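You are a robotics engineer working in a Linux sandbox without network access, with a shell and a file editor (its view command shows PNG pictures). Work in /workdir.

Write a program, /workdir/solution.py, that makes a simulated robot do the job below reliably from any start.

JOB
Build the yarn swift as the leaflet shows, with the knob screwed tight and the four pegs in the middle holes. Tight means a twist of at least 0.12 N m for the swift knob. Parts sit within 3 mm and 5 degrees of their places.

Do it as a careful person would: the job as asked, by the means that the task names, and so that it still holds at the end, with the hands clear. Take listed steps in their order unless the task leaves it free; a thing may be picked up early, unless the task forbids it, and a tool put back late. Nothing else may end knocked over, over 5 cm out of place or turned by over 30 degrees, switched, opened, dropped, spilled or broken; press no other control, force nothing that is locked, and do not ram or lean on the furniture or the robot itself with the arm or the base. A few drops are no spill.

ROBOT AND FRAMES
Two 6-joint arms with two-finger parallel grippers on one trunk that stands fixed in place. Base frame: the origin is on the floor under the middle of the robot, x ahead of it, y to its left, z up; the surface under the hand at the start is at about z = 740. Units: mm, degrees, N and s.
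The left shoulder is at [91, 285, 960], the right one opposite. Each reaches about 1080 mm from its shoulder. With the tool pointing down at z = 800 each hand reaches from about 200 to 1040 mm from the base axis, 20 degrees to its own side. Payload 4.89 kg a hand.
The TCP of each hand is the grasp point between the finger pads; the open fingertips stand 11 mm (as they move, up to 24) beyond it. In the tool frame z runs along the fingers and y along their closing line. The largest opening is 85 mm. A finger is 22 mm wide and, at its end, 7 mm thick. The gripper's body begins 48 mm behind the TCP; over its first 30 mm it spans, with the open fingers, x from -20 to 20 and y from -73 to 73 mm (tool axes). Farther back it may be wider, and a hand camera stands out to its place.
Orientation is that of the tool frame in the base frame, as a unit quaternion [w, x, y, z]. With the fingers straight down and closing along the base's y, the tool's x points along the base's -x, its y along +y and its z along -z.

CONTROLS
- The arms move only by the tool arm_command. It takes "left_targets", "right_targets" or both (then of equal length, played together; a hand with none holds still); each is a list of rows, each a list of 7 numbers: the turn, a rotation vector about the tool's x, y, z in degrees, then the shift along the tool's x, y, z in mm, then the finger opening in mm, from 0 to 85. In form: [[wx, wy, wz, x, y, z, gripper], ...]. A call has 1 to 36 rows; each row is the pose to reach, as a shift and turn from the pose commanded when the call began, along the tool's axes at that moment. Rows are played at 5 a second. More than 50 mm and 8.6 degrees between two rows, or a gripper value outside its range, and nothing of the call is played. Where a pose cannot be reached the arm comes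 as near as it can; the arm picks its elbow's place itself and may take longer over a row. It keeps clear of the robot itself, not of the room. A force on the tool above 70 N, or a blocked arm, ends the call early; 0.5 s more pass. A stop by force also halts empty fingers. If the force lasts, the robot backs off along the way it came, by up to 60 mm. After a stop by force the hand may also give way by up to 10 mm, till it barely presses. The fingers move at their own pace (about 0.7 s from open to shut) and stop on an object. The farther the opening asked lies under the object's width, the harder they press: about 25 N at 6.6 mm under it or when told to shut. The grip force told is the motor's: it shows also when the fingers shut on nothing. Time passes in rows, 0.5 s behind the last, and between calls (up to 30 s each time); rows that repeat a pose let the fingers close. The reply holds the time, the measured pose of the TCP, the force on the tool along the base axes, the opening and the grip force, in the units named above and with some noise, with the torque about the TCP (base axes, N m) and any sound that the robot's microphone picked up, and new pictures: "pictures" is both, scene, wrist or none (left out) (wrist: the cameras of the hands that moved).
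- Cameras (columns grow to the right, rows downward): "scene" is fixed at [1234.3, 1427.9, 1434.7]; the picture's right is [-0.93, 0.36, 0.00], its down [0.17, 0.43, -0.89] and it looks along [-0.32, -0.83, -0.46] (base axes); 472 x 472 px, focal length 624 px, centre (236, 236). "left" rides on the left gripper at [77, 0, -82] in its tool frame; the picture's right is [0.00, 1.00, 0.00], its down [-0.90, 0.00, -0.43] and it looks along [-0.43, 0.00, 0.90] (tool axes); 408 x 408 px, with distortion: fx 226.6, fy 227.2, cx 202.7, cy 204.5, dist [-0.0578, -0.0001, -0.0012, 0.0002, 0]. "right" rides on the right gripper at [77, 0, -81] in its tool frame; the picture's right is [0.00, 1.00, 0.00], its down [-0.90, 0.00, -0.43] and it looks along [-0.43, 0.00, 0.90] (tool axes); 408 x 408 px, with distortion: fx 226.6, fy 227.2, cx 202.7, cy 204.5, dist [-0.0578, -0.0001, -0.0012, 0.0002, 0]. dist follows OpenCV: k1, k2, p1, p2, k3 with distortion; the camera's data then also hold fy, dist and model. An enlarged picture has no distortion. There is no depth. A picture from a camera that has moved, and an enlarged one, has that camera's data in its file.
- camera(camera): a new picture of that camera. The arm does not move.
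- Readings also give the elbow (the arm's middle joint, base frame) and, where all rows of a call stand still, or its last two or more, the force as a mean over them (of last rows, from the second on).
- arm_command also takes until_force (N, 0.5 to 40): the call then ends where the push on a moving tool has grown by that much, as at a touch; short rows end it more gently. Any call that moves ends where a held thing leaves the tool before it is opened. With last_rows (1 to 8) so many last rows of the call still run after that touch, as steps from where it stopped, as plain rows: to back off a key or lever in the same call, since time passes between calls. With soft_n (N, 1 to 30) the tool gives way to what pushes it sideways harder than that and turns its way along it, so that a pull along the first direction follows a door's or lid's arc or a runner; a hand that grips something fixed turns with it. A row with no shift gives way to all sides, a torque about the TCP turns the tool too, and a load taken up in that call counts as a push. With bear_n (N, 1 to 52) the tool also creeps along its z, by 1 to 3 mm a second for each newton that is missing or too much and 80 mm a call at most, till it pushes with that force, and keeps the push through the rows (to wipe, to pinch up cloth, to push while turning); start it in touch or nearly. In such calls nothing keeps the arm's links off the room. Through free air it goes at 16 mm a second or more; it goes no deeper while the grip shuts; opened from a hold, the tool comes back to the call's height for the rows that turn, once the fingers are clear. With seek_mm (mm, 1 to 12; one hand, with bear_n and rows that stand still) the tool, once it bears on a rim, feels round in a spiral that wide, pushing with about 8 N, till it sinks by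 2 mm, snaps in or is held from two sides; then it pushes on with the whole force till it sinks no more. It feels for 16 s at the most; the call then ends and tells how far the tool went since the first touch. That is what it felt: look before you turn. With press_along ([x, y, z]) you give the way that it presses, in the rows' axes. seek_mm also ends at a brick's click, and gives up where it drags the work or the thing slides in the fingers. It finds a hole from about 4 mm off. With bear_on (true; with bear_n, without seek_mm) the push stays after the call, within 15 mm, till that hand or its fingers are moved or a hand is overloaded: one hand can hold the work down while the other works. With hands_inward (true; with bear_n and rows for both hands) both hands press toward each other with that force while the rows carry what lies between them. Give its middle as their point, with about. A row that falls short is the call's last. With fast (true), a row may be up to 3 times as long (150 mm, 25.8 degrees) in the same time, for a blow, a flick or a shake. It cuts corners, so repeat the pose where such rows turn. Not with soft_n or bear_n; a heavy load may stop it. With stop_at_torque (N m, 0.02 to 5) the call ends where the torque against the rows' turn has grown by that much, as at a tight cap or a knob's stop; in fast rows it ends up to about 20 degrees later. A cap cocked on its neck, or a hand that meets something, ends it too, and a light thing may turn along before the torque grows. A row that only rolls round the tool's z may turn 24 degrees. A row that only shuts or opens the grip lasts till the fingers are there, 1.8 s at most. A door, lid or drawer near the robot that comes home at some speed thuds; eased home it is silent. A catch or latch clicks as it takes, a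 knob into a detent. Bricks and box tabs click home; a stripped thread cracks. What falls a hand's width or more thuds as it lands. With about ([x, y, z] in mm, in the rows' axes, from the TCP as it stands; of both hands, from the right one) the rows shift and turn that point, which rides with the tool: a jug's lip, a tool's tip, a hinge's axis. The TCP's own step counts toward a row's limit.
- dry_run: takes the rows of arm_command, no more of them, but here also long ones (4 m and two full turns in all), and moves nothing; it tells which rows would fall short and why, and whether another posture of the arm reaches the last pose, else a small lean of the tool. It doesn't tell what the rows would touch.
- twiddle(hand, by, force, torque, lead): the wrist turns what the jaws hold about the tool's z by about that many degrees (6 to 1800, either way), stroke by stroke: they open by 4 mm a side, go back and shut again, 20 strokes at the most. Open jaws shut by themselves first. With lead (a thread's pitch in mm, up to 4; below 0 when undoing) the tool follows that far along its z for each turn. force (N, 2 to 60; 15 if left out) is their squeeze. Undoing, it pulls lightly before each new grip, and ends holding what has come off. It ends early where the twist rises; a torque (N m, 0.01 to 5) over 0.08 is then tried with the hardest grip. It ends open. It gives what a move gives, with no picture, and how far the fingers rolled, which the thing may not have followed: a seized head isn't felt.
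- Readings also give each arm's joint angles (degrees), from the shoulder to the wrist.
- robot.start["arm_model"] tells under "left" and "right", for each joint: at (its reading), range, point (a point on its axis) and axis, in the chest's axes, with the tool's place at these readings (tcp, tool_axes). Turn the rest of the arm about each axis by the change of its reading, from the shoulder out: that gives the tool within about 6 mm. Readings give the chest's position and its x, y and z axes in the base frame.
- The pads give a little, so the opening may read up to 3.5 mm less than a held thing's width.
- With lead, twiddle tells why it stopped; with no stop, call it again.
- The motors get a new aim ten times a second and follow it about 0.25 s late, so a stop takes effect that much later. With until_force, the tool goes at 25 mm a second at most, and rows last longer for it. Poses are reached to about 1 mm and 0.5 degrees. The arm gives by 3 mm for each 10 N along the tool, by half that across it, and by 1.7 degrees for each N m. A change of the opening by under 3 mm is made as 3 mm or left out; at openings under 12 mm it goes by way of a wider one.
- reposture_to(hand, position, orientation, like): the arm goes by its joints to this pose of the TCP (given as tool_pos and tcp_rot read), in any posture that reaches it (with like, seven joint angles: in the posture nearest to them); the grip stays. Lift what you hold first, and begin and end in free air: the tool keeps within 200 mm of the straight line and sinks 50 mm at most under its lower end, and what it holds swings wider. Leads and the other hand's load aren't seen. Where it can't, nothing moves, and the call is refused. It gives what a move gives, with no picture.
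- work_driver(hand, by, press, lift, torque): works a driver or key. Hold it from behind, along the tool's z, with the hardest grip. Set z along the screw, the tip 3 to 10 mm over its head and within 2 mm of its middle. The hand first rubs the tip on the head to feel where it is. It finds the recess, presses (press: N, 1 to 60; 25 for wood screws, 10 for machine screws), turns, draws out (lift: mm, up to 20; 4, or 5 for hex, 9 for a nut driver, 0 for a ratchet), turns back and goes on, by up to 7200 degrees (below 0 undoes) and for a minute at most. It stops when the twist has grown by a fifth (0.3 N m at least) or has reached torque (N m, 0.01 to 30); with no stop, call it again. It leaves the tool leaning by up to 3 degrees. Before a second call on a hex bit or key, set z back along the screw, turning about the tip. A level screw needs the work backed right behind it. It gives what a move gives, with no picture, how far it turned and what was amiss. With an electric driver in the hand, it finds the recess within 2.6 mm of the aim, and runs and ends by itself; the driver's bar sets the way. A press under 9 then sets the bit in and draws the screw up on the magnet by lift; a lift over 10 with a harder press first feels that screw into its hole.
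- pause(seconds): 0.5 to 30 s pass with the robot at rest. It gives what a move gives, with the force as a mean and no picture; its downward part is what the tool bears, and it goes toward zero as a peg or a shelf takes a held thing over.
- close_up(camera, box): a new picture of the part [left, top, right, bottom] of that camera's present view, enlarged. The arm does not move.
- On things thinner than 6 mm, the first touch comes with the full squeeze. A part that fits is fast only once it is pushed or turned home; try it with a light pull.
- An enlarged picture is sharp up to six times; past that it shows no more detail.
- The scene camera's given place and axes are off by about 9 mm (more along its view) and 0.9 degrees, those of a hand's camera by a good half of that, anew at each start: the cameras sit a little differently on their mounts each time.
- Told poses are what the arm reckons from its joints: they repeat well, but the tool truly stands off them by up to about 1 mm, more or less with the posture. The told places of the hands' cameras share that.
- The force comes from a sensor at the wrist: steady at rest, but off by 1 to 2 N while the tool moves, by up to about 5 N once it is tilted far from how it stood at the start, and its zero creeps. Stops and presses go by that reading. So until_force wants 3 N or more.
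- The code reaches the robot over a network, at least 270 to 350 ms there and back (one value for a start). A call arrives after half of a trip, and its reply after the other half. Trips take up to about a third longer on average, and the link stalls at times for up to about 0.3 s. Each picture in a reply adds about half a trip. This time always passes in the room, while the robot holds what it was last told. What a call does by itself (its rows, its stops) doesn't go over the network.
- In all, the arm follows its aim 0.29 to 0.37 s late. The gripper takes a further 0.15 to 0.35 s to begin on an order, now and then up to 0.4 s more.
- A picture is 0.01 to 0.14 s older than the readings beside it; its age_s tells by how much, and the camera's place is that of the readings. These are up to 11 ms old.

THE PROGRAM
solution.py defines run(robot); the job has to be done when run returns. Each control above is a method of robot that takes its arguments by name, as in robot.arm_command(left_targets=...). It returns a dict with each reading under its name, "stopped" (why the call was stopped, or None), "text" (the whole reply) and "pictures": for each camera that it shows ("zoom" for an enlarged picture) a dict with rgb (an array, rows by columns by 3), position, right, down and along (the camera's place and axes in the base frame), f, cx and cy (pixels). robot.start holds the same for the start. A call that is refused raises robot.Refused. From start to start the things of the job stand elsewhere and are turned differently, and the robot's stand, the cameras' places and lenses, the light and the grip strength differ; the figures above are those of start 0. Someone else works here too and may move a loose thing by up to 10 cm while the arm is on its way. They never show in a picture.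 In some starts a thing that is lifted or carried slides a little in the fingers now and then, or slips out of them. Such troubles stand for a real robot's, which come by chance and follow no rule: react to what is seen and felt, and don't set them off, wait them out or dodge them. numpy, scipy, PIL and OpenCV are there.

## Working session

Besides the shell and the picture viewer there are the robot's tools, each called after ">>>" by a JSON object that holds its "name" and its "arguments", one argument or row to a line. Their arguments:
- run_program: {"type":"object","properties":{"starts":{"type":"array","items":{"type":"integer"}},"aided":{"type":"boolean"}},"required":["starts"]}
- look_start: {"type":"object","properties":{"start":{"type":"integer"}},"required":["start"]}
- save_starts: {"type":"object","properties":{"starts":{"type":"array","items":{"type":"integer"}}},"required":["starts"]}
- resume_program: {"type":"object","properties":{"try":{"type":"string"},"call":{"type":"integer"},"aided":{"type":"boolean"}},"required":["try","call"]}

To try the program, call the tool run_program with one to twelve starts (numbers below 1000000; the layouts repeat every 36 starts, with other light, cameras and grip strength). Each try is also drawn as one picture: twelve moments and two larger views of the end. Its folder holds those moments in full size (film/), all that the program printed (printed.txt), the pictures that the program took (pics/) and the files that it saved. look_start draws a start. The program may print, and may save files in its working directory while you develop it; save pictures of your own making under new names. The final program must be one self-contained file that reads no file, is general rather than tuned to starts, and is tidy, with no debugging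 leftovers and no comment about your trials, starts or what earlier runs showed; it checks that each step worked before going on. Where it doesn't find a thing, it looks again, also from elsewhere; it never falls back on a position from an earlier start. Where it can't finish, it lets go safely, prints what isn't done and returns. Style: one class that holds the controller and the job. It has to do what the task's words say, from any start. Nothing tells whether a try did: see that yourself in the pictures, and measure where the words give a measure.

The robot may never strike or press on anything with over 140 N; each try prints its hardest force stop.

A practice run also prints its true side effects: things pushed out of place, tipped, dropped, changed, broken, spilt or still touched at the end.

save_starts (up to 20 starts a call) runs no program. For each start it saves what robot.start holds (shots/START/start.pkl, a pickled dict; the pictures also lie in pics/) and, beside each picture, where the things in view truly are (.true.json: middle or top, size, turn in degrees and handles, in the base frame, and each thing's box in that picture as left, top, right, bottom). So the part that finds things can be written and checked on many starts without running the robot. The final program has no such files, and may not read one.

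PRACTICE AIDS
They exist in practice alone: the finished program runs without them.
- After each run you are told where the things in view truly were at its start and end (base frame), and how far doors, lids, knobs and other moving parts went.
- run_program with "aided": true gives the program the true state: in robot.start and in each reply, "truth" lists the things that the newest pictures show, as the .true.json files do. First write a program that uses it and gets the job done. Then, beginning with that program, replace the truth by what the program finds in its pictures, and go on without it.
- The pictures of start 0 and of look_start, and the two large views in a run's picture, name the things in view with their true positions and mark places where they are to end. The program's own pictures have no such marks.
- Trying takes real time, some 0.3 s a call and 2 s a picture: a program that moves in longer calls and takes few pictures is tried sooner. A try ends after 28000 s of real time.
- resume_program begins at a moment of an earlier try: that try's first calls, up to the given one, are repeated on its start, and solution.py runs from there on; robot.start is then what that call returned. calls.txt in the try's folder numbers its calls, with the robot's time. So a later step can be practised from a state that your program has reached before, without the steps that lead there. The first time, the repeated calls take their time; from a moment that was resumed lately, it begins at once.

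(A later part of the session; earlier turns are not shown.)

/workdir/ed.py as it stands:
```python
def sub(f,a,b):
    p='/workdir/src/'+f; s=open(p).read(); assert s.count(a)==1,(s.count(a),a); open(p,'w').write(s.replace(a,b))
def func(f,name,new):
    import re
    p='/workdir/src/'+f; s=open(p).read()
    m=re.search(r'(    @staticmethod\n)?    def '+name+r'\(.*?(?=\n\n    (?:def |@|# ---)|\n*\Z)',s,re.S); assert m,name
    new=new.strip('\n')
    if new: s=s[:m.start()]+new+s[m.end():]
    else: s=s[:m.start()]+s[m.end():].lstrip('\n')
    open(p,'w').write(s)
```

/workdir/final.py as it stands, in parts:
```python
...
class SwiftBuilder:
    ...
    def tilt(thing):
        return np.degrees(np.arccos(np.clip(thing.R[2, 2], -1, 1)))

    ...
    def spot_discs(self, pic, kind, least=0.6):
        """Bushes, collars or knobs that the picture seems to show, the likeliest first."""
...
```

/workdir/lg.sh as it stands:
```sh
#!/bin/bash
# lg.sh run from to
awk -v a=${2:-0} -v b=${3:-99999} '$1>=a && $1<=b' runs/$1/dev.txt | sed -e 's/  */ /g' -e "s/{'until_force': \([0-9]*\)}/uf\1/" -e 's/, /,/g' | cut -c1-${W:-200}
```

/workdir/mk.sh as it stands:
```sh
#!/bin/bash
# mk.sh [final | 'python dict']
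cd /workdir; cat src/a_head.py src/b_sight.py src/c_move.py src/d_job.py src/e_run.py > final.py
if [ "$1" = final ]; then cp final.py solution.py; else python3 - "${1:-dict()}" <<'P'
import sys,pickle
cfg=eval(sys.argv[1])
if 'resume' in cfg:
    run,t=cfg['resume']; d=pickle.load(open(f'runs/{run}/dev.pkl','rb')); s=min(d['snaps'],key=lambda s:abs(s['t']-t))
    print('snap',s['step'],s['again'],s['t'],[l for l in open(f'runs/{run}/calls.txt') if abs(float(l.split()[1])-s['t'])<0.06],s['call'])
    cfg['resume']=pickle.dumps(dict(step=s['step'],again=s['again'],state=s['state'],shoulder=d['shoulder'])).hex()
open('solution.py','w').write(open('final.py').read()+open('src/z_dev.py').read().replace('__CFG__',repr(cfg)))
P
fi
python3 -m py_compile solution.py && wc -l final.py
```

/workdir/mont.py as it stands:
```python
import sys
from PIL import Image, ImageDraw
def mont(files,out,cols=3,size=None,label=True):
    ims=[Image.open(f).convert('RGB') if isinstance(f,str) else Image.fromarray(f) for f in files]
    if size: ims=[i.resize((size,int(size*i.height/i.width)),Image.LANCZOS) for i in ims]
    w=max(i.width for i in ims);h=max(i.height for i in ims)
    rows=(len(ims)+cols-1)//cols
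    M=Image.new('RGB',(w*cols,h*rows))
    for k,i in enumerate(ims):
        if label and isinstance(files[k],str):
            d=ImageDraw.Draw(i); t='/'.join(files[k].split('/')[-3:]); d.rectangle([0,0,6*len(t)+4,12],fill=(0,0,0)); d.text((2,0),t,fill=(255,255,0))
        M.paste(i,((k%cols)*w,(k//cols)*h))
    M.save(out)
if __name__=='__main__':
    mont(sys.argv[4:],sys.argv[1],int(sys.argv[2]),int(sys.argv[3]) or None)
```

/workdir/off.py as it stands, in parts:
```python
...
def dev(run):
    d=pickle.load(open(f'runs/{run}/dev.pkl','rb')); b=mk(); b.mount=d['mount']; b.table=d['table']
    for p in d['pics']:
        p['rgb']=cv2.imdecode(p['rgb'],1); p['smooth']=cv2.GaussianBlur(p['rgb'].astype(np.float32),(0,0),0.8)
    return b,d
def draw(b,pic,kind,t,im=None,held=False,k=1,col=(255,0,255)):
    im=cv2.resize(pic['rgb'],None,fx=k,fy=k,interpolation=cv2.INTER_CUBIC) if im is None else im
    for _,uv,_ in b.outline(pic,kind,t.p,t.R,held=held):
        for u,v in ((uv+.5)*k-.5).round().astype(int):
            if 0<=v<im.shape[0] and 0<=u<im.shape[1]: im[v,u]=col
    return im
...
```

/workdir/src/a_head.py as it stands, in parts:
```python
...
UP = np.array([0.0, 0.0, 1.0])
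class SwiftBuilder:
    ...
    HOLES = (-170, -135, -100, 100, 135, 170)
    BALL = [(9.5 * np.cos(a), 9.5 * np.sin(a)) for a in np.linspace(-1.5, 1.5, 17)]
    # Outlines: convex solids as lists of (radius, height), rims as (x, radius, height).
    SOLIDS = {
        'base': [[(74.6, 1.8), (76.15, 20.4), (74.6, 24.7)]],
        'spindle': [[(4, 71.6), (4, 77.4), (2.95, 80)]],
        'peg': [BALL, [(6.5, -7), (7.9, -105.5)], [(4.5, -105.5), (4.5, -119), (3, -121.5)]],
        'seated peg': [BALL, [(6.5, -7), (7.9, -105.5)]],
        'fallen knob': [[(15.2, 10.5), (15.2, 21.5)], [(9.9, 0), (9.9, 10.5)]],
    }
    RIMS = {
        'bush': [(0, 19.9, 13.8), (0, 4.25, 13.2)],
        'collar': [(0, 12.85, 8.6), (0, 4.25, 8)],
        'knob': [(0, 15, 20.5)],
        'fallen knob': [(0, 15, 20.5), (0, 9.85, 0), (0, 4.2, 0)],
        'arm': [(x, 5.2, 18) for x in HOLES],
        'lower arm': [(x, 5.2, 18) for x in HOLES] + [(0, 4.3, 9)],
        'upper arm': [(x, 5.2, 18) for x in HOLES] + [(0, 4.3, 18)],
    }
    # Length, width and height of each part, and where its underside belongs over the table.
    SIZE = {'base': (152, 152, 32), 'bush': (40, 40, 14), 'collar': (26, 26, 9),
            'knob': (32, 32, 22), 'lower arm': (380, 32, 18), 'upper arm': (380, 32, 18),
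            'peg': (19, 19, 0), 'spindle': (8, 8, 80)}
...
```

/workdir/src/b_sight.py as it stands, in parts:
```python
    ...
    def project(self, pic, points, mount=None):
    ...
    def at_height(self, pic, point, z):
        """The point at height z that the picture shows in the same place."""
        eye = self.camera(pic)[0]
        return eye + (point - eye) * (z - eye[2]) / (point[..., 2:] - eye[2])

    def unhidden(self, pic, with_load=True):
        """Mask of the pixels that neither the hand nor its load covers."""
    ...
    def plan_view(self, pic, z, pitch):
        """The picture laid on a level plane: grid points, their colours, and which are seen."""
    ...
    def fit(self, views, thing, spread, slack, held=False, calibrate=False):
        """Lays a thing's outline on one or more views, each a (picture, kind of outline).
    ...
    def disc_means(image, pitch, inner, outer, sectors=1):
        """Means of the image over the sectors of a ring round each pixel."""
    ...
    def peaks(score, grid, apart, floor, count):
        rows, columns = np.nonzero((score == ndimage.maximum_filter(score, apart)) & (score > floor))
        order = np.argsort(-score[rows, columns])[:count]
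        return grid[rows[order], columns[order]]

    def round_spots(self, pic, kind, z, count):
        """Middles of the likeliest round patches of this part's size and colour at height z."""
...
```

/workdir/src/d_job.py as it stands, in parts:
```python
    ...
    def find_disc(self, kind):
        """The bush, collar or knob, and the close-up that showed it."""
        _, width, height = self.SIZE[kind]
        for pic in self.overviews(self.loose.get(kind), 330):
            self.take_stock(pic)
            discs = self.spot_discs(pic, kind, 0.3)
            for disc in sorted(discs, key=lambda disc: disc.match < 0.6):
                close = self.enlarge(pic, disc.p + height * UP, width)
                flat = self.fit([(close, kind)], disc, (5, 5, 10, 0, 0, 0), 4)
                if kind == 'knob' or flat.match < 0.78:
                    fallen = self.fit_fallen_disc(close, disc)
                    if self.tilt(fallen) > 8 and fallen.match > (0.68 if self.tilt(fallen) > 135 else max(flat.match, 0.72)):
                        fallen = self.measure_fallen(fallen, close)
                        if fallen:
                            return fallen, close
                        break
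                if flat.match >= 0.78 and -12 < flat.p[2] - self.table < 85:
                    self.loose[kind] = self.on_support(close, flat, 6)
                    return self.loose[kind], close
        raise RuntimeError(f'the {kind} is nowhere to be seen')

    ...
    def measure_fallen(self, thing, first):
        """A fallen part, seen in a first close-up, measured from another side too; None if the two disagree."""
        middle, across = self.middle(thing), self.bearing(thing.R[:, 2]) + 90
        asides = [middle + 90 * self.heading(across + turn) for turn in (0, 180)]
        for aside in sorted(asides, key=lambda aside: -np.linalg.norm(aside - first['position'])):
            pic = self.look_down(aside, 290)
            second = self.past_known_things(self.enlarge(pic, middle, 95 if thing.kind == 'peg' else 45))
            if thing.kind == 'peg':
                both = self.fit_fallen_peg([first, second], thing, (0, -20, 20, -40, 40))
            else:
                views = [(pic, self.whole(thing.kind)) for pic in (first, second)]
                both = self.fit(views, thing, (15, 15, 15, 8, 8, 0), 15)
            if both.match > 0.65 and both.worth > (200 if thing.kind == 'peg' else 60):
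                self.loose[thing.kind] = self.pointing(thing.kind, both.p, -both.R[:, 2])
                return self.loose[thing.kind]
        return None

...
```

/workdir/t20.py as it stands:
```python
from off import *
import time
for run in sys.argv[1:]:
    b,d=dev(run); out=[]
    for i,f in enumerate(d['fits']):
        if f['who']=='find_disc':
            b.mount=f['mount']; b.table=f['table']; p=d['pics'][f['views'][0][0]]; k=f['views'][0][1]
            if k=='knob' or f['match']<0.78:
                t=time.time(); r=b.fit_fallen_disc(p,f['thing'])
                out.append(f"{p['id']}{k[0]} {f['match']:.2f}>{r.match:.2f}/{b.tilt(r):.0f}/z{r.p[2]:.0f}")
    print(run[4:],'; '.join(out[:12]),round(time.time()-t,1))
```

>>> {"name": "resume_program", "arguments": {
  "try": "027_start4",
  "call": 306
}}

```text
start 4: the program ran to its end; ended at 1252 s after 195 calls; force stops 0; side effects: none; picture: runs/028_start4/film.png
truly, at the start (base frame, mm): swift base middle [833.0, 256.0, 780.0], turned -124.0 degrees; nylon bush middle [581.0, 199.0, 767.0], turned -145.0 degrees; swift arm middle [1109.0, 540.0, 758.0], turned -36.0 degrees; swift arm middle [1069.0, 485.0, 758.0], turned -36.0 degrees; brass collar middle [527.0, 161.0, 764.0], turned -145.0 degrees; swift peg middle [627.0, 146.0, 810.0], turned -145.0 degrees; swift peg middle [616.0, 82.0, 810.0], turned -145.0 degrees; swift peg middle [552.0, 93.0, 810.0], turned -145.0 degrees; swift peg middle [541.0, 29.0, 810.0], turned -145.0 degrees; swift knob middle [478.0, 126.0, 771.0], turned -145.0 degrees; swift peg board middle [562.0, 118.0, 750.0], turned -145.0 degrees
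truly, at the end (base frame, mm): swift base middle [939.0, 318.0, 780.0], turned -130.0 degrees; swift arm middle [939.0, 318.0, 795.0], turned -19.0 degrees; swift arm middle [939.0, 318.0, 795.0], turned 71.0 degrees; brass collar middle [939.0, 318.0, 808.0], turned -153.0 degrees; swift peg middle [627.0, 146.0, 810.0], turned -145.0 degrees; swift peg middle [616.0, 82.0, 810.0], turned -145.0 degrees; swift peg middle [552.0, 93.0, 810.0], turned -145.0 degrees; swift peg middle [541.0, 29.0, 810.0], turned -145.0 degrees; swift knob middle [939.0, 318.0, 825.0], turned -18.0 degrees; swift peg board middle [562.0, 118.0, 750.0], turned -145.0 degrees
knob screwed tight: the knob is nowhere to be seen
The swift is built.
```

```bash
cd /workdir && ./lg.sh 028_start4 600 1200 | grep -v "fit_fallen\|travel<look_down\|set_fingers<look\|settle" | cut -c1-160 | head -90
```

```text
 663.2 ===== knob screwed tight
 673.6 cmd travel<go_over_spindle<screw_knob [940.4,318.1,895.4] [165. -0. 0.] g 84.7 F [-0.2,-0.3,-0.6] 
 675.8 cmd set_fingers<height_on_spindle<screw_knob [940.4,318.2,895.4] [165. 0. 0.] g 60.1 F [-0.2,-0.1,-0.7] 
 675.8 fit#4 fit_built_arms [(1,'arm')] m1.00 n4 [940.3 318.3 785.5] d [-0.2 0.3 -0.7] [0. 0. 0.]
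 675.8 fit#5 fit_built_arms [(1,'arm')] m1.00 n6 [940.4 318.3 785.3] d [ 0.4 0.3 -0.8] [ 0. 0. -0.2]
 675.8 fit#6 check_spindle [(2,'spindle')] m0.99 n1 [940. 318.4 740.2] d [-0.3 0.1 0. ] [0. 0. 0.]
 675.8 fit#7 height_on_spindle [(3,'knob')] m0.31 n0 [940. 318.6 796.4] d [ -0. 0.2 -16.8] [0. 0. 0.]
 683.4 fit#21 find_disc [(5,'knob')] m0.32 n0 [648.2 37.3 749.9] d [ 0.4 0.3 -0.6] [0. 0. 0.]
 683.4 fit#47 find_disc [(6,'knob')] m0.32 n0 [859.3 383.1 761. ] d [-2.7 -0.5 2.8] [0. 0. 0.]
 699.1 fit#85 find_disc [(8,'knob')] m0.92 n1 [711.3 189.9 728.6] d [ 2.8 0.2 -5.4] [0. 0. 0.]
 712.7 fit#111 measure_fallen [(8,'fallen knob'),(10,'fallen knob')] m0.82 n2 [710.4 190. 760. ] d [ 0.8 0.2 -2. ] [ 0.7 0.3 -0. ]
 716.7 cmd set_fingers<take_from_side<right_disc [660.9,345.1,922.8] [135. 0. 25.] g 45.5 F [-0.2,-1.5,-0.2] 
 719.4 cmd travel<take_from_side<right_disc [704.6,196.9,807.5] [126. -0. 48.] g 46.0 F [-0.3,-1.5,-1.7] 
 719.4 fit#112 take_from_side [(11,'fallen knob')] m0.93 n1 [710.1 190.3 759.1] d [-0.5 -0.1 0.8] [-0. -0.6 -0. ]
 727.0 cmd take<take<take_from_side [704.9,197.9,762.6] [126. -0. 48.] g 46.0 F [-0.7,-1.9,0.7] uf5 
 729.5 cmd set_fingers<take<take [705.1,197.9,763.6] [126. 0. 48.] g 30.8 F [-1.9,-0.4,3.9] 
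 732.9 cmd draw_out<take_from_side<right_disc [704.9,198.0,801.9] [125. 0. 49.] g 30.8 F [0.1,-1.5,-1.9] uf10 load [710.2 190.6 797.4] 
 741.5 cmd travel<put_down<set_aside [718.3,187.5,795.3] [120. -0. -42.] g 30.8 F [1.0,0.0,0.7] load [716.1 191.4 786.2] 
 746.2 cmd put_down<set_aside<right_disc [718.7,186.6,764.8] [120. -0. -42.] g 30.8 F [-0.3,-0.4,1.5] uf4 TOUCH load [716.4 190.5 755.7] 
 748.2 cmd set_fingers<release<put_down [718.7,186.7,764.9] [120. -0. -42.] g 46.0 F [-0.2,-0.7,1.3] 
 750.5 cmd release<put_down<set_aside [718.1,186.7,810.1] [120. -0. -42.] g 46.0 F [0.7,0.3,0.6] 
 756.4 fit#124 find_disc [(14,'knob')] m0.28 n0 [438.6 128.9 755.2] d [-1.1 -1.2 -1.7] [0. 0. 0.]
 756.4 fit#150 find_disc [(15,'knob')] m0.31 n0 [899.1 399. 737.9] d [ 7.6 4.3 -7.1] [0. 0. 0.]
 756.4 fit#176 find_disc [(16,'knob')] m0.35 n0 [954.5 138.1 749.2] d [ 2.2 1.5 -1.2] [0. 0. 0.]
 774.7 fit#214 find_disc [(18,'knob')] m0.33 n0 [881.9 385.6 758.2] d [-0.5 0.1 0.3] [0. 0. 0.]
 774.7 fit#240 find_disc [(19,'knob')] m0.30 n0 [976.8 -36.2 757.2] d [-1. -1.5 2.9] [0. 0. 0.]
 774.7 fit#266 find_disc [(20,'knob')] m0.27 n0 [809.6 497.4 750.3] d [ 1.7 4.4 -5.4] [0. 0. 0.]
 792.1 fit#302 find_disc [(22,'knob')] m0.22 n0 [892.9 241.4 753.3] d [-0.6 -0.2 0.6] [0. 0. 0.]
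 798.9 fit#342 find_disc [(24,'knob')] m0.35 n0 [860.9 382.3 761.4] d [ 0.9 -3. 3.7] [0. 0. 0.]
 798.9 fit#368 find_disc [(25,'knob')] m0.25 n0 [320.7 31.9 752.1] d [ 1.4 0.1 -0.7] [0. 0. 0.]
 807.5 fit#406 find_disc [(27,'knob')] m0.46 n0 [712.4 197.9 751.6] d [0.2 0.7 8.6] [0. 0. 0.]
 814.9 fit#447 find_disc [(29,'knob')] m0.42 n0 [638.7 26.3 745.3] d [ 4.6 -3.9 -5.3] [0. 0. 0.]
 814.9 fit#473 find_disc [(30,'knob')] m0.33 n0 [578.2 -2.7 738.1] d [ 1.8 -2.1 -6.2] [0. 0. 0.]
 814.9 fit#499 find_disc [(31,'knob')] m0.25 n0 [539.6 -29.8 747.7] d [-0.8 0.3 -1.6] [0. 0. 0.]
 814.9 fit#525 find_disc [(32,'knob')] m0.19 n0 [663.4 62.9 755.4] d [ 0.2 -0. 1.8] [0. 0. 0.]
 828.9 fit#562 find_disc [(34,'knob')] m0.37 n0 [964.1 206. 756.2] d [-1.3 -1.5 2.2] [0. 0. 0.]
 828.9 fit#588 find_disc [(35,'knob')] m0.29 n0 [1015.3 266.1 741.5] d [ 2.7 -0.5 -1.9] [0. 0. 0.]
 828.9 fit#614 find_disc [(36,'knob')] m0.22 n0 [893.6 241.5 755.4] d [-0.6 0.2 0.4] [0. 0. 0.]
 839.9 fit#649 find_disc [(38,'knob')] m0.28 n0 [1056.2 233.4 756.2] d [2.3 1.5 3. ] [0. 0. 0.]
 839.9 fit#675 find_disc [(39,'knob')] m0.22 n0 [1103.6 807.3 752.2] d [ 0.1 -0. -0.7] [0. 0. 0.]
 839.9 fit#701 find_disc [(40,'knob')] m0.26 n0 [893.6 248.6 751.5] d [-0.3 -0.2 0.5] [0. 0. 0.]
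 851.4 fit#738 find_disc [(42,'knob')] m0.46 n0 [1146.7 -67.6 751.7] d [ 4. -0.5 -1.7] [0. 0. 0.]
 851.4 fit#764 find_disc [(43,'knob')] m0.24 n0 [998.9 372.9 754.4] d [-0.2 0.3 1. ] [0. 0. 0.]
 851.4 fit#790 find_disc [(44,'knob')] m0.32 n0 [1074.3 -72.8 757. ] d [-3.8 0.9 4.4] [0. 0. 0.]
 862.1 fit#832 find_disc [(46,'knob')] m0.29 n0 [521.1 211.6 758.2] d [-0.2 -0.4 1.1] [0. 0. 0.]
 862.1 fit#858 find_disc [(47,'knob')] m0.15 n0 [565.2 257.8 753.3] d [-2.6 -1.1 -4.9] [0. 0. 0.]
 862.1 fit#884 find_disc [(48,'knob')] m0.26 n0 [314.9 10.6 753.4] d [ 1.6 0.1 -0.5] [0. 0. 0.]
 874.9 fit#923 find_disc [(50,'knob')] m0.25 n0 [863.8 737.9 744.1] d [ 0.2 -0.1 -3.9] [0. 0. 0.]
 874.9 fit#949 find_disc [(51,'knob')] m0.21 n0 [246. 738.1 752.5] d [-0.1 0.6 -1.3] [0. 0. 0.]
 883.9 fit#986 find_disc [(53,'knob')] m0.30 n0 [1045.6 459.4 751.3] d [ 1.9 -0.9 0.8] [0. 0. 0.]
 883.9 fit#1012 find_disc [(54,'knob')] m0.33 n0 [1091.5 831.5 755.3] d [ 0.1 -0.7 0.9] [0. 0. 0.]
 883.9 fit#1038 find_disc [(55,'knob')] m0.28 n0 [979.3 827.4 749.1] d [ 6.3 -0.6 -6. ] [0. 0. 0.]
 883.9 fit#1064 find_disc [(56,'knob')] m0.36 n0 [461.8 850.5 749.9] d [-3.4 0.1 -4.5] [0. 0. 0.]
 883.9 !!!!! RuntimeError('the knob is nowhere to be seen')
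 901.5 cmd travel<go_over_spindle<screw_knob [940.4,317.7,895.8] [165. 0. 0.] g 84.7 F [0.1,-0.8,0.7] 
 903.9 cmd set_fingers<height_on_spindle<screw_knob [940.5,317.9,896.0] [165. 0. 0.] g 60.1 F [0.2,-0.8,0.8] 
 903.9 fit#1092 fit_built_arms [(58,'arm')] m1.00 n4 [940.2 318.5 785.5] d [-0. -0. -0.6] [0. 0. 0.]
 903.9 fit#1093 fit_built_arms [(58,'arm')] m1.00 n6 [940.2 318.5 785.4] d [-0. 0. -0.7] [ 0. 0. -0.2]
 903.9 fit#1094 check_spindle [(59,'spindle')] m0.99 n1 [939.9 318.6 740.2] d [-0.3 0.1 0. ] [0. 0. 0.]
 903.9 fit#1095 height_on_spindle [(60,'knob')] m0.29 n0 [939.9 318.5 796.8] d [ 0. -0.1 -16.4] [0. 0. 0.]
 911.3 fit#1107 find_disc [(62,'knob')] m0.32 n0 [904.9 231.8 738.3] d [ 2. -0.2 -4.4] [0. 0. 0.]
 911.3 fit#1133 find_disc [(63,'knob')] m0.26 n0 [445.6 131.3 763.5] d [4.6 1. 5.1] [0. 0. 0.]
 911.3 fit#1159 find_disc [(64,'knob')] m0.21 n0 [942.3 122.7 757.2] d [-3.5 -1.1 3.8] [0. 0. 0.]
 911.3 fit#1185 find_disc [(65,'knob')] m0.30 n0 [448.5 114.7 755.2] d [-0.1 0.5 1.2] [0. 0. 0.]
 931.2 fit#1223 find_disc [(67,'knob')] m0.25 n0 [978.7 -37. 755. ] d [-1. -0.9 2.4] [0. 0. 0.]
 931.2 fit#1249 find_disc [(68,'knob')] m0.46 n0 [894.8 390.1 747.2] d [ 6.7 1.6 -3.9] [0. 0. 0.]
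 931.2 fit#1275 find_disc [(69,'knob')] m0.24 n0 [809.9 498. 749.3] d [ 1.6 3.6 -4.1] [0. 0. 0.]
 948.8 fit#1313 find_disc [(71,'knob')] m0.22 n0 [894.1 240.9 750.6] d [-0.5 0.1 0.5] [0. 0. 0.]
 948.8 fit#1339 find_disc [(72,'knob')] m0.29 n0 [1080.9 247.6 754.5] d [-0.1 -0.2 4.6] [0. 0. 0.]
 948.8 fit#1365 find_disc [(73,'knob')] m0.33 n0 [622. 42.2 755.8] d [4.9 9.1 9.1] [0. 0. 0.]
 960.0 fit#1404 find_disc [(75,'knob')] m0.33 n0 [864.4 384.2 758.1] d [ 0.6 -1.5 2.6] [0. 0. 0.]
 960.0 fit#1430 find_disc [(76,'knob')] m0.22 n0 [895.3 232.1 754.1] d [-0. 0.1 -0.1] [0. 0. 0.]
 960.0 fit#1456 find_disc [(77,'knob')] m0.25 n0 [489.7 196.5 744.1] d [-0.4 -0.6 -7.7] [0. 0. 0.]
 971.6 fit#1494 find_disc [(79,'knob')] m0.49 n0 [712.4 197.5 753.5] d [-0.8 3.4 -0.3] [0. 0. 0.]
 978.2 fit#1520 measure_fallen [(79,'fallen knob'),(81,'fallen knob')] m0.68 n2 [718.1 189.2 755.5] d [-5. 0.3 0.8] [ 1.3 -0.7 0. ]
 981.9 cmd set_fingers<take_from_side<right_disc [728.5,312.7,923.1] [131. -0. 25.] g 46.0 F [-0.1,-1.9,-0.5] 
 984.6 cmd travel<take_from_side<right_disc [703.7,212.0,814.3] [122. 0. 50.] g 46.0 F [0.4,-0.9,-1.5] 
 984.6 fit#1521 take_from_side [(82,'fallen knob')] m0.68 n1 [718. 189.8 757.6] d [2.1 0.2 0.5] [-0.3 -0.9 -0. ]
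 992.2 cmd take<take<take_from_side [703.4,212.4,771.4] [122. 0. 50.] g 46.0 F [-0.4,-0.8,-0.6] uf5 
 994.5 cmd set_fingers<take<take [703.4,212.4,771.4] [122. 0. 50.] g 31.2 F [-0.4,-0.4,-0.8] 
 997.9 cmd draw_out<take_from_side<right_disc [703.0,212.5,811.0] [122. 0. 50.] g 31.2 F [0.1,-1.0,-1.6] uf10 load [717.1 189.6 797.2] 
1006.5 cmd travel<put_down<set_aside [716.7,212.0,796.1] [120. -0. -41.] g 31.2 F [0.9,-0.1,0.4] load [709.8 224.3 769.3] 
1012.8 cmd put_down<set_aside<right_disc [717.3,210.9,767.7] [120. -0. -41.] g 31.2 F [0.9,-0.3,1.4] uf4 TOUCH load [710.2 223.2 741. ] 
1014.9 cmd set_fingers<release<put_down [717.3,211.0,767.7] [120. -0. -41.] g 46.0 F [0.8,-0.3,0.8] 
1017.1 cmd release<put_down<set_aside [716.9,211.2,813.1] [120. -0. -41.] g 46.0 F [0.1,0.2,0.2] 
1023.0 fit#1533 find_disc [(85,'knob')] m0.89 n1 [709.1 225.9 741.9] d [0.2 0.2 0.2] [0. 0. 0.]
1029.8 cmd set_fingers<take_disc<fetch_disc [645.8,302.2,962.6] [129. -0. 25.] g 48.0 F [0.6,-2.2,-1.6] 
1032.3 cmd travel<take_disc<fetch_disc [708.7,224.7,816.5] [130. 0. 0.] g 48.0 F [0.5,-0.1,-0.5] 
1032.3 fit#1559 take_disc [(87,'knob')] m0.89 n1 [709.4 225.2 740.4] d [ 0.2 -0.4 0.2] [0. 0. 0.]
1032.3 fit#1560 take_disc [(85,'knob'),(87,'knob')] m0.92 n2 [709.3 225.4 740. ] d [-0.2 0.2 -0.4] [0. 0. 0.]
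```

```bash
cd /workdir && python3 - <<'E'
from off import *
b,d=dev('028_start4')
ims=[]
for i in (13,17,27,79,81,82):
    p=d['pics'][i]; im=p['rgb'].copy()
    if i in(79,81,82):
        f=[f for f in d['fits'] if f['who'] in('measure_fallen','take_from_side') and any(v[0]==i for v in f['views'])][0]
        im=draw(b,p,'fallen knob',f['res'])
    ims.append(im)
mont(ims,'tmp/a.png',3)
E
```

```text
(no output)
```

View /workdir/tmp/a.png

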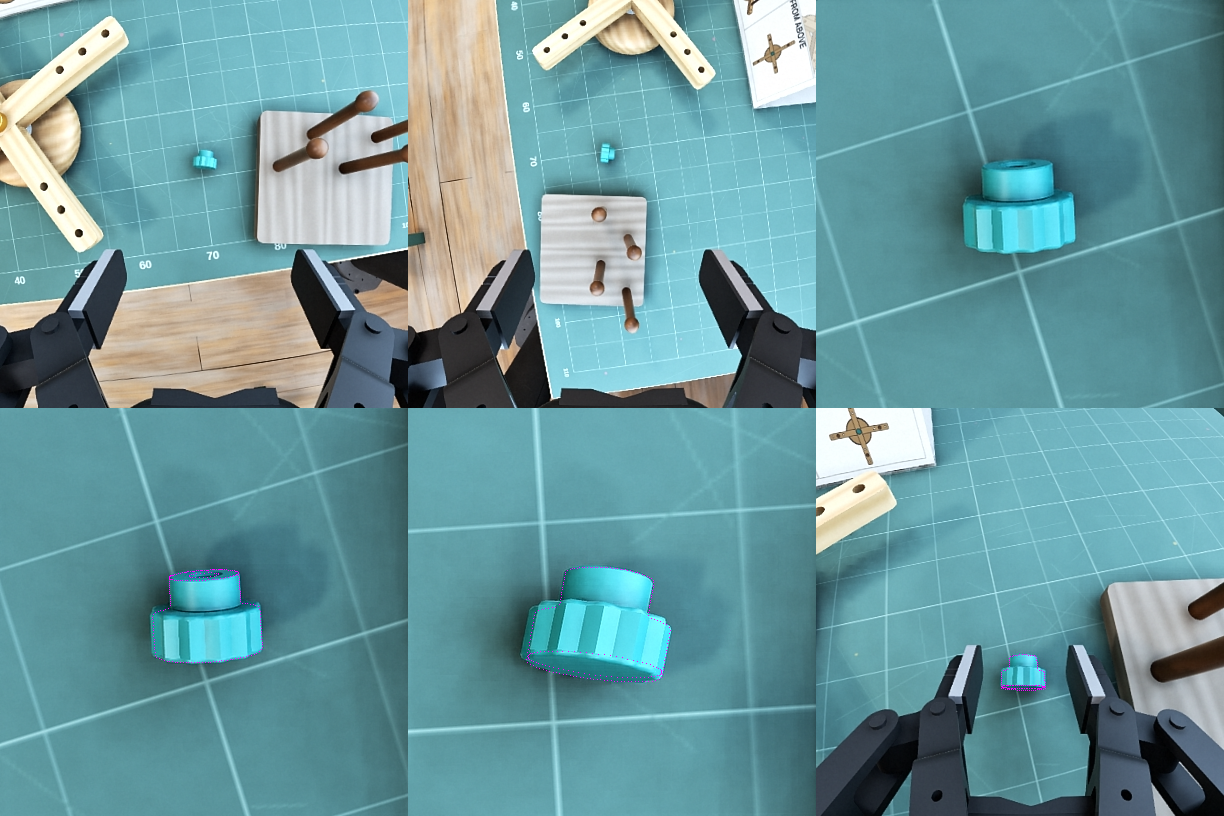

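```bash
cd /workdir && export OMP_NUM_THREADS=1 OPENBLAS_NUM_THREADS=1 && python3 - <<'E'
from ed import *
func('b_sight.py','round_spots','''    def round_spots(self, pic, kind, z, count):
        """Middles of the likeliest patches of this part's size and colour at height z."""
        radius = self.SIZE[kind][0] / 2
        pitch = radius / 7
        grid, colour, seen = self.plan_view(pic, z, pitch)
        colour = np.sqrt(colour + 10)
        if kind == 'knob':
            cyan = colour[..., 1:].mean(2) - colour[..., 0]
            around = np.sort(self.disc_means(cyan, pitch, 1.3 * radius, 1.8 * radius, 8), 0)[-2]
            score = (self.disc_means(cyan, pitch, 0, 0.85 * radius)[0] - np.maximum(around, 1)) / 1.5
        else:
            inside = self.disc_means(colour, pitch, 0.55 * radius, 0.9 * radius, 8)
            around = self.disc_means(colour, pitch, 1.12 * radius, 1.45 * radius, 8)
            r, g, _ = np.moveaxis(inside ** 2, 3, 0)
            likely = (r > 0.88 * g) & (r > 100)
            score = np.sort(np.linalg.norm(around - inside, axis=3) * likely, 0)[2:5].mean(0)
            score -= 0.7 * np.linalg.norm(inside.std(0), axis=2) + (likely.sum(0) < 7) * 9
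            if kind != 'base':
                bore = inside.mean(0) - self.disc_means(colour, pitch, 0, 3.5)[0]
                score += np.minimum(bore.mean(2), 3) * (score > 0)
        score *= self.disc_means(seen.astype(np.float32), pitch, 0, 1.3 * radius)[0] > 0.85
        return self.peaks(score, grid, 9, 0.5, count)
''')
E
./mk.sh; cat > t22.py <<'E'
from off import *
import glob
b,d=dev('028_start4')
f=[f for f in d['fits'] if f['who']=='measure_fallen'][-1]
for lo,hi,r in ((10.5,21.5,15.2),(9.5,21.5,15.2),(8.5,21.5,15.2),(8.5,21,15.4),(8,21.5,15.4),(9,21,15.6),(8.5,21.5,15.6),(7.5,21.5,15.4)):
    b.SOLIDS['fallen knob']=[[(r,lo),(r,hi)],[(9.9,0),(9.9,lo)]]; o=[]
    for vs in ((79,81),(8,10),(82,),(27,)):
        g=[f for f in d['fits'] if f['who'] in('measure_fallen','take_from_side') and f['views'][0][0]==(vs[0] if vs[0]!=27 else 79)][0]
        x=b.fit([(d['pics'][i],'fallen knob') for i in vs],g['res'],(5,5,5,5,5,0),3); o.append((round(x.match,2),round(x.p[2],1)))
    print(lo,hi,r,str(o).replace('np.float64',''))
E
python3 t22.py
cat > t23.py <<'E'
from off import *
for run in sys.argv[1:]:
    b,d=dev(run)
    ks=[f for f in d['fits'] if f['who'] in('find_disc',) and f['views'][0][1]=='knob' and f['match']>0.8]
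    k=ks[0]['res'].p+11*UP; t1=d['pics'][ks[0]['views'][0][0]]['t']; t0=0
    if run.startswith('028'): k=np.array([716,194,756.]); t0,t1=750,975
    out=[];other=0;n=0
    for p in d['pics']:
        if 'dist' in p and t0<=p['t']<=t1 and 'look_down' in p['who'] and p['t']>(80 if t0==0 else 0):
            uv=b.project(p,k); vis=(uv>12).all() and (uv<396).all() and b.unhidden(p)[int(uv[1]),int(uv[0])]
            s=b.round_spots(p,'knob',k[2]+6,4); e=np.linalg.norm((s-b.at_height(p,k,k[2]+6))[:,:2],axis=1); n+=1
            other+=(e>15).sum()
            if vis: out.append(int(e[0]) if len(e) else None)
    print(run,out,other,n)
E
python3 t23.py 028_start4 027_start{0,1,2,3,4,5} 026_start{10,12,13,16,18,19}
```

```text
1769 final.py
10.5 21.5 15.2 [((0.65), (755.5)), ((0.81), (760.0)), ((0.73), (759.2)), ((0.73), (760.6))]
9.5 21.5 15.2 [((0.68), (755.5)), ((0.85), (759.8)), ((0.66), (760.0)), ((0.76), (760.1))]
8.5 21.5 15.2 [((0.69), (755.5)), ((0.82), (759.8)), ((0.63), (759.2)), ((0.76), (760.5))]
8.5 21 15.4 [((0.73), (755.5)), ((0.8), (759.7)), ((0.7), (758.7)), ((0.75), (761.2))]
8 21.5 15.4 [((0.56), (755.4)), ((0.8), (759.7)), ((0.6), (758.3)), ((0.73), (758.5))]
9 21 15.6 [((0.76), (755.3)), ((0.79), (759.7)), ((0.69), (756.8)), ((0.77), (759.3))]
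8.5 21.5 15.6 [((0.58), (755.3)), ((0.78), (759.6)), ((0.61), (757.7)), ((0.75), (756.3))]
7.5 21.5 15.4 [((0.53), (755.4)), ((0.75), (759.7)), ((0.69), (758.3)), ((0.73), (758.6))]
028_start4 [6, 6, 5, 6, 8, 7, 7, 7, 9, 5, 6, 7, 6, 7, 6] 25 18
027_start0 [3, 1, 2, 2] 9 13
027_start1 [1, 2, 1] 1 11
027_start2 [1, 1, 0] 2 16
027_start3 [3, 13, 2, 1, 0] 0 17
027_start4 [2, 1, 0] 20 23
027_start5 [2, 2, 0] 12 11
026_start10 [6, 0, 0] 6 12
026_start12 [3, 1, 0] 1 8
026_start13 [1, 1] 5 6
026_start16 [2, 1] 0 9
026_start18 [2, 3] 1 6
026_start19 [2, 1] 4 48
```

```bash
cd /workdir && export OMP_NUM_THREADS=1 OPENBLAS_NUM_THREADS=1 && cat > t22.py <<'E'
from off import *
b,d=dev('028_start4')
for head,rim in (([(15.6,9),(15.6,21)],(15,20.5)),([(15.6,9),(15.6,21)],(15,21.3)),([(15.6,9),(15.6,21),(14.5,22)],(14.8,21.5)),([(14.8,8.3),(15.6,9.2),(15.6,21),(14.8,22)],(14.8,21.5)),([(15.6,9.5),(15.6,21.5)],(15,21.5)),([(15.5,9),(15.5,22)],(15,21.8)),([(15.5,8.5),(15.5,20.5)],(15,20.5))):
    b.SOLIDS['fallen knob']=[head,[(9.9,0),(9.9,head[0][1])]]; b.RIMS['fallen knob'][0]=(0,*rim); o=[]
    for vs in ((79,81),(8,10),(82,),(27,),(81,)):
        g=[f for f in d['fits'] if f['who'] in('measure_fallen','take_from_side') and f['views'][0][0]==(vs[0] if vs[0] not in(27,81) else 79)][0]
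        x=b.fit([(d['pics'][i],'fallen knob') for i in vs],g['res'],(5,5,5,5,5,0),3); o.append((round(x.match,2),round(x.p[2],1)))
    print(head,rim,str(o).replace('np.float64','').replace('(','').replace(')',''))
E
python3 t22.py
```

```text
[(15.6, 9), (15.6, 21)] (15, 20.5) [0.76, 755.3, 0.79, 759.7, 0.69, 756.8, 0.77, 759.3, 0.94, 762.8]
[(15.6, 9), (15.6, 21)] (15, 21.3) [0.78, 755.3, 0.79, 759.7, 0.79, 755.6, 0.77, 759.3, 0.89, 758.9]
[(15.6, 9), (15.6, 21), (14.5, 22)] (14.8, 21.5) [0.79, 755.1, 0.79, 759.7, 0.82, 754.7, 0.77, 755.7, 0.87, 756.3]
[(14.8, 8.3), (15.6, 9.2), (15.6, 21), (14.8, 22)] (14.8, 21.5) [0.75, 755.1, 0.8, 759.7, 0.78, 754.5, 0.73, 755.1, 0.86, 756.3]
[(15.6, 9.5), (15.6, 21.5)] (15, 21.5) [0.81, 755.2, 0.82, 759.7, 0.8, 755.2, 0.77, 756.4, 0.88, 756.7]
[(15.5, 9), (15.5, 22)] (15, 21.8) [0.77, 755.3, 0.81, 759.8, 0.8, 753.9, 0.76, 754.8, 0.86, 753.3]
[(15.5, 8.5), (15.5, 20.5)] (15, 20.5) [0.64, 755.2, 0.79, 759.7, 0.78, 757.5, 0.67, 759.4, 0.9, 763.7]
```

```bash
cd /workdir && python3 - <<'E'
from ed import *
sub('a_head.py',"[[(15.2, 10.5), (15.2, 21.5)], [(9.9, 0), (9.9, 10.5)]]","[[(15.6, 9.5), (15.6, 21.5)], [(9.9, 0), (9.9, 9.5)]]")
sub('a_head.py',"'fallen knob': [(0, 15, 20.5),","'fallen knob': [(0, 15, 21.5),")
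sub('d_job.py',"if self.tilt(fallen) > 8 and fallen.match > (0.68 if self.tilt(fallen) > 135 else max(flat.match, 0.72)):","if self.tilt(fallen) > 8 and fallen.match > max(0.65, flat.match * (self.tilt(fallen) < 135)):")
sub('d_job.py',"if both.match > 0.65 and both.worth","if both.match > 0.62 and both.worth")
sub('d_job.py',"""            discs = self.spot_discs(pic, kind, 0.3)
            for disc in sorted(discs, key=lambda disc: disc.match < 0.6):
""","""            for disc in self.spot_discs(pic, kind, 0 if kind == 'knob' else 0.45):
""")
E
./mk.sh; export OMP_NUM_THREADS=1 OPENBLAS_NUM_THREADS=1; python3 t20.py 027_start{0,1,2,3,4,5} 026_start{10,12,13,16,18,19};  ./mk.sh "dict(faults={'knob':1,'bush':2,'collar':2}, seed=1, p=1, rows=(4,26), last=5)"
```

```text
1768 final.py
start0 78k 0.89>0.65/46/z744 2.3
start1 65k 0.96>0.63/44/z747; 144k 0.39>0.59/46/z763 1.6
start2 81k 0.97>0.62/48/z747 2.6
start3 85k 1.00>0.61/47/z754; 93k 0.54>0.68/54/z766; 94k 0.99>0.61/47/z749 2.5
start4 89k 0.93>0.60/46/z746; 98k 0.93>0.81/179/z758; 102k 0.90>0.79/178/z755; 114k 0.85>0.85/178/z755; 134k 0.92>0.84/180/z761 1.9
start5 65k 0.97>0.62/33/z738; 74k 0.71>0.80/180/z771; 76k 0.72>0.84/179/z761; 82k 0.78>0.83/179/z761; 86k 0.71>0.76/178/z765; 88k 0.76>0.77/178/z764; 96k 0.75>0.83/179/z761; 112k 0.65>0.81/178/z763; 114k 0.78>0.84/178/z761; 120k 0.82>0.84/178/z761; 134k 0.82>0.85/179/z761; 142k 0.94>0.81/178/z757 2.1
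start10 60k 0.94>0.62/48/z753 2.6
start12 61k 0.93>0.63/44/z753 2.4
start13 48k 0.94>0.62/45/z746 2.5
start16 57k 0.94>0.64/47/z746 2.4
start18 48k 0.93>0.62/52/z746 2.4
start19 121k 0.97>0.65/49/z743 2.5
1768 final.py
```

>>> {"name": "run_program", "arguments": {
  "starts": [6,7,8,9,11,14]
}}

```text
start 6: the program ran to its end; ended at 954 s after 400 calls; force stops 0; side effects: none; picture: runs/029_start6/film.png
truly, at the start (base frame, mm): swift base middle [899.0, 272.0, 780.0], turned -104.0 degrees; nylon bush middle [557.0, 155.0, 767.0], turned -131.0 degrees; swift arm middle [1074.0, 489.0, 758.0], turned -54.0 degrees; swift arm middle [1019.0, 449.0, 758.0], turned -54.0 degrees; brass collar middle [514.0, 106.0, 764.0], turned -131.0 degrees; swift peg middle [615.0, 114.0, 810.0], turned -131.0 degrees; swift peg middle [618.0, 50.0, 810.0], turned -131.0 degrees; swift peg middle [554.0, 45.0, 810.0], turned -131.0 degrees; swift peg middle [557.0, -19.0, 810.0], turned -131.0 degrees; swift knob middle [474.0, 61.0, 771.0], turned -131.0 degrees; swift peg board middle [558.0, 72.0, 750.0], turned -131.0 degrees; yarn swift leaflet middle [991.0, -7.0, 873.0], turned -133.0 degrees
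truly, at the end (base frame, mm): swift base middle [881.0, 305.0, 780.0], turned -108.0 degrees; nylon bush middle [881.0, 305.0, 779.0], turned -26.0 degrees; swift arm middle [881.0, 305.0, 795.0], turned -19.0 degrees; swift arm middle [881.0, 305.0, 795.0], turned -109.0 degrees; brass collar middle [881.0, 305.0, 808.0], turned 180.0 degrees; swift peg middle [615.0, 114.0, 810.0], turned -131.0 degrees; swift peg middle [618.0, 50.0, 810.0], turned -131.0 degrees; swift peg middle [554.0, 45.0, 810.0], turned -131.0 degrees; swift peg middle [557.0, -19.0, 810.0], turned -131.0 degrees; swift knob middle [881.0, 305.0, 825.0], turned 130.0 degrees; swift peg board middle [558.0, 72.0, 750.0], turned -131.0 degrees
bush on the spindle: the bush has left the fingers
bush on the spindle: the bush has left the fingers
collar on the spindle: the collar has left the fingers
collar on the spindle: the collar has left the fingers
knob screwed tight: the knob has left the fingers
knob screwed tight: the knob has not caught its thread
The swift is built.

start 7: the program ran to its end; ended at 637 s after 246 calls; force stops 0; side effects: none; picture: runs/029_start7/film.png
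truly, at the start (base frame, mm): swift base middle [830.0, 288.0, 780.0], turned -133.0 degrees; nylon bush middle [653.0, 166.0, 767.0], turned -168.0 degrees; swift arm middle [1059.0, 493.0, 758.0], turned -54.0 degrees; swift arm middle [1004.0, 453.0, 758.0], turned -54.0 degrees; brass collar middle [589.0, 153.0, 764.0], turned -168.0 degrees; swift peg middle [675.0, 99.0, 810.0], turned -168.0 degrees; swift peg middle [639.0, 46.0, 810.0], turned -168.0 degrees; swift peg middle [585.0, 80.0, 810.0], turned -168.0 degrees; swift peg middle [549.0, 27.0, 810.0], turned -168.0 degrees; swift knob middle [530.0, 140.0, 771.0], turned -168.0 degrees; swift peg board middle [604.0, 100.0, 750.0], turned -168.0 degrees
truly, at the end (base frame, mm): swift base middle [829.0, 288.0, 780.0], turned -136.0 degrees; nylon bush middle [829.0, 288.0, 779.0], turned -180.0 degrees; swift arm middle [829.0, 288.0, 795.0], turned -58.0 degrees; swift arm middle [829.0, 288.0, 795.0], turned 32.0 degrees; brass collar middle [829.0, 288.0, 808.0], turned -171.0 degrees; swift peg middle [675.0, 99.0, 810.0], turned -168.0 degrees; swift peg middle [639.0, 46.0, 810.0], turned -168.0 degrees; swift peg middle [585.0, 80.0, 810.0], turned -168.0 degrees; swift peg middle [549.0, 27.0, 810.0], turned -168.0 degrees; swift knob middle [829.0, 288.0, 825.0], turned 75.0 degrees; swift peg board middle [604.0, 100.0, 750.0], turned -168.0 degrees
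bush on the spindle: the bush has left the fingers
collar on the spindle: the collar has left the fingers
knob screwed tight: the knob has left the fingers
The swift is built.

start 8: the program ran to its end; ended at 967 s after 493 calls; force stops 0; side effects: none; picture: runs/029_start8/film.png
truly, at the start (base frame, mm): swift base middle [821.0, 339.0, 780.0], turned -116.0 degrees; nylon bush middle [539.0, 280.0, 767.0], turned -146.0 degrees; swift arm middle [1055.0, 600.0, 758.0], turned -57.0 degrees; swift arm middle [998.0, 564.0, 758.0], turned -57.0 degrees; brass collar middle [485.0, 243.0, 764.0], turned -146.0 degrees; swift peg middle [584.0, 226.0, 810.0], turned -146.0 degrees; swift peg middle [571.0, 163.0, 810.0], turned -146.0 degrees; swift peg middle [508.0, 174.0, 810.0], turned -146.0 degrees; swift peg middle [495.0, 111.0, 810.0], turned -146.0 degrees; swift knob middle [435.0, 210.0, 771.0], turned -146.0 degrees; swift peg board middle [519.0, 200.0, 750.0], turned -146.0 degrees
truly, at the end (base frame, mm): swift base middle [821.0, 339.0, 780.0], turned -116.0 degrees; nylon bush middle [821.0, 338.0, 779.0], turned -142.0 degrees; swift arm middle [822.0, 339.0, 795.0], turned -65.0 degrees; swift arm middle [822.0, 339.0, 795.0], turned 25.0 degrees; brass collar middle [822.0, 338.0, 808.0], turned -121.0 degrees; swift peg middle [584.0, 226.0, 810.0], turned -146.0 degrees; swift peg middle [571.0, 163.0, 810.0], turned -146.0 degrees; swift peg middle [508.0, 174.0, 810.0], turned -146.0 degrees; swift peg middle [495.0, 111.0, 810.0], turned -146.0 degrees; swift knob middle [585.0, 250.0, 776.0], turned -102.0 degrees; swift peg board middle [519.0, 200.0, 750.0], turned -146.0 degrees
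bush on the spindle: the bush has left the fingers
bush on the spindle: the bush has left the fingers
collar on the spindle: the collar has left the fingers
collar on the spindle: the collar has left the fingers
knob screwed tight: the knob has left the fingers
knob screwed tight: the hand cannot get at the fallen knob
knob screwed tight: the hand cannot get at the fallen knob
knob screwed tight: the hand cannot get at the fallen knob
knob screwed tight: the hand cannot get at the fallen knob
knob screwed tight: the hand cannot get at the fallen knob
knob screwed tight: the hand cannot get at the fallen knob
knob screwed tight: the hand cannot get at the fallen knob
not done: knob screwed tight; peg 1 in a middle hole; peg 2 in a middle hole; peg 3 in a middle hole; peg 4 in a middle hole

start 9: the program ran to its end; ended at 676 s after 277 calls; force stops 0; side effects: none; picture: runs/029_start9/film.png
truly, at the start (base frame, mm): swift base middle [814.0, 444.0, 780.0], turned -143.0 degrees; nylon bush middle [513.0, 290.0, 767.0], turned -139.0 degrees; swift arm middle [1019.0, 611.0, 758.0], turned -59.0 degrees; swift arm middle [961.0, 575.0, 758.0], turned -59.0 degrees; brass collar middle [463.0, 248.0, 764.0], turned -139.0 degrees; swift peg middle [564.0, 242.0, 810.0], turned -139.0 degrees; swift peg middle [558.0, 178.0, 810.0], turned -139.0 degrees; swift peg middle [494.0, 182.0, 810.0], turned -139.0 degrees; swift peg middle [489.0, 118.0, 810.0], turned -139.0 degrees; swift knob middle [418.0, 209.0, 771.0], turned -139.0 degrees; swift peg board middle [502.0, 208.0, 750.0], turned -139.0 degrees
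truly, at the end (base frame, mm): swift base middle [814.0, 444.0, 780.0], turned -150.0 degrees; swift arm middle [814.0, 445.0, 795.0], turned -63.0 degrees; swift arm middle [814.0, 444.0, 795.0], turned 27.0 degrees; brass collar middle [814.0, 444.0, 808.0], turned -128.0 degrees; swift peg middle [564.0, 242.0, 810.0], turned -139.0 degrees; swift peg middle [558.0, 178.0, 810.0], turned -139.0 degrees; swift peg middle [494.0, 182.0, 810.0], turned -139.0 degrees; swift peg middle [489.0, 118.0, 810.0], turned -139.0 degrees; swift knob middle [814.0, 444.0, 825.0], turned 100.0 degrees; swift peg board middle [502.0, 208.0, 750.0], turned -139.0 degrees
bush on the spindle: the bush has left the fingers
collar on the spindle: the collar has left the fingers
collar on the spindle: the collar has left the fingers
The swift is built.

start 11: the program ran to its end; ended at 726 s after 304 calls; force stops 0; side effects: none; picture: runs/029_start11/film.png
truly, at the start (base frame, mm): swift base middle [867.0, 250.0, 780.0], turned -139.0 degrees; nylon bush middle [588.0, 166.0, 767.0], turned -142.0 degrees; swift arm middle [1114.0, 498.0, 758.0], turned -51.0 degrees; swift arm middle [1061.0, 455.0, 758.0], turned -51.0 degrees; brass collar middle [536.0, 126.0, 764.0], turned -142.0 degrees; swift peg middle [636.0, 115.0, 810.0], turned -142.0 degrees; swift peg middle [628.0, 52.0, 810.0], turned -142.0 degrees; swift peg middle [564.0, 59.0, 810.0], turned -142.0 degrees; swift peg middle [555.0, -5.0, 810.0], turned -142.0 degrees; swift knob middle [488.0, 89.0, 771.0], turned -142.0 degrees; swift peg board middle [573.0, 85.0, 750.0], turned -142.0 degrees
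truly, at the end (base frame, mm): swift base middle [867.0, 251.0, 780.0], turned -143.0 degrees; nylon bush middle [867.0, 251.0, 779.0], turned -143.0 degrees; swift arm middle [867.0, 251.0, 795.0], turned -53.0 degrees; swift arm middle [867.0, 251.0, 795.0], turned 37.0 degrees; brass collar middle [867.0, 250.0, 808.0], turned -179.0 degrees; swift peg middle [636.0, 115.0, 810.0], turned -142.0 degrees; swift peg middle [628.0, 52.0, 810.0], turned -142.0 degrees; swift peg middle [564.0, 59.0, 810.0], turned -142.0 degrees; swift peg middle [555.0, -5.0, 810.0], turned -142.0 degrees; swift knob middle [867.0, 251.0, 825.0], turned -163.0 degrees; swift peg board middle [573.0, 85.0, 750.0], turned -142.0 degrees
bush on the spindle: the bush has left the fingers
collar on the spindle: the collar has left the fingers
collar on the spindle: the collar has left the fingers
knob screwed tight: the knob has left the fingers
The swift is built.

start 14: the program ran to its end; ended at 989 s after 449 calls; force stops 0; side effects: none; picture: runs/029_start14/film.png
truly, at the start (base frame, mm): swift base middle [824.0, 282.0, 780.0], turned -159.0 degrees; nylon bush middle [592.0, 174.0, 767.0], turned -154.0 degrees; swift arm middle [1076.0, 493.0, 758.0], turned -39.0 degrees; swift arm middle [1033.0, 440.0, 758.0], turned -39.0 degrees; brass collar middle [532.0, 145.0, 764.0], turned -154.0 degrees; swift peg middle [629.0, 114.0, 810.0], turned -154.0 degrees; swift peg middle [607.0, 54.0, 810.0], turned -154.0 degrees; swift peg middle [546.0, 74.0, 810.0], turned -154.0 degrees; swift peg middle [524.0, 13.0, 810.0], turned -154.0 degrees; swift knob middle [478.0, 119.0, 771.0], turned -154.0 degrees; swift peg board middle [560.0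, 98.0, 750.0], turned -154.0 degrees
truly, at the end (base frame, mm): swift base middle [876.0, 260.0, 780.0], turned -159.0 degrees; nylon bush middle [765.0, 177.0, 760.0], turned -77.0 degrees; swift arm middle [1076.0, 493.0, 758.0], turned -39.0 degrees; swift arm middle [1033.0, 440.0, 758.0], turned -39.0 degrees; brass collar middle [532.0, 145.0, 764.0], turned -154.0 degrees; swift peg middle [629.0, 114.0, 810.0], turned -154.0 degrees; swift peg middle [607.0, 54.0, 810.0], turned -154.0 degrees; swift peg middle [546.0, 74.0, 810.0], turned -154.0 degrees; swift peg middle [524.0, 13.0, 810.0], turned -154.0 degrees; swift knob middle [478.0, 119.0, 771.0], turned -154.0 degrees; swift peg board middle [560.0, 98.0, 750.0], turned -154.0 degrees
finding the parts: the views of the base do not agree
bush on the spindle: the bush has left the fingers
bush on the spindle: the bush is nowhere to be seen
bush on the spindle: the bush is nowhere to be seen
bush on the spindle: the bush is nowhere to be seen
bush on the spindle: the bush is nowhere to be seen
bush on the spindle: the bush is nowhere to be seen
bush on the spindle: the bush is nowhere to be seen
bush on the spindle: the bush is nowhere to be seen
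not done: bush on the spindle; lower arm on the spindle; upper arm crosswise; collar on the spindle; knob screwed tight; peg 1 in a middle hole; peg 2 in a middle hole; peg 3 in a middle hole; peg 4 in a middle hole
```

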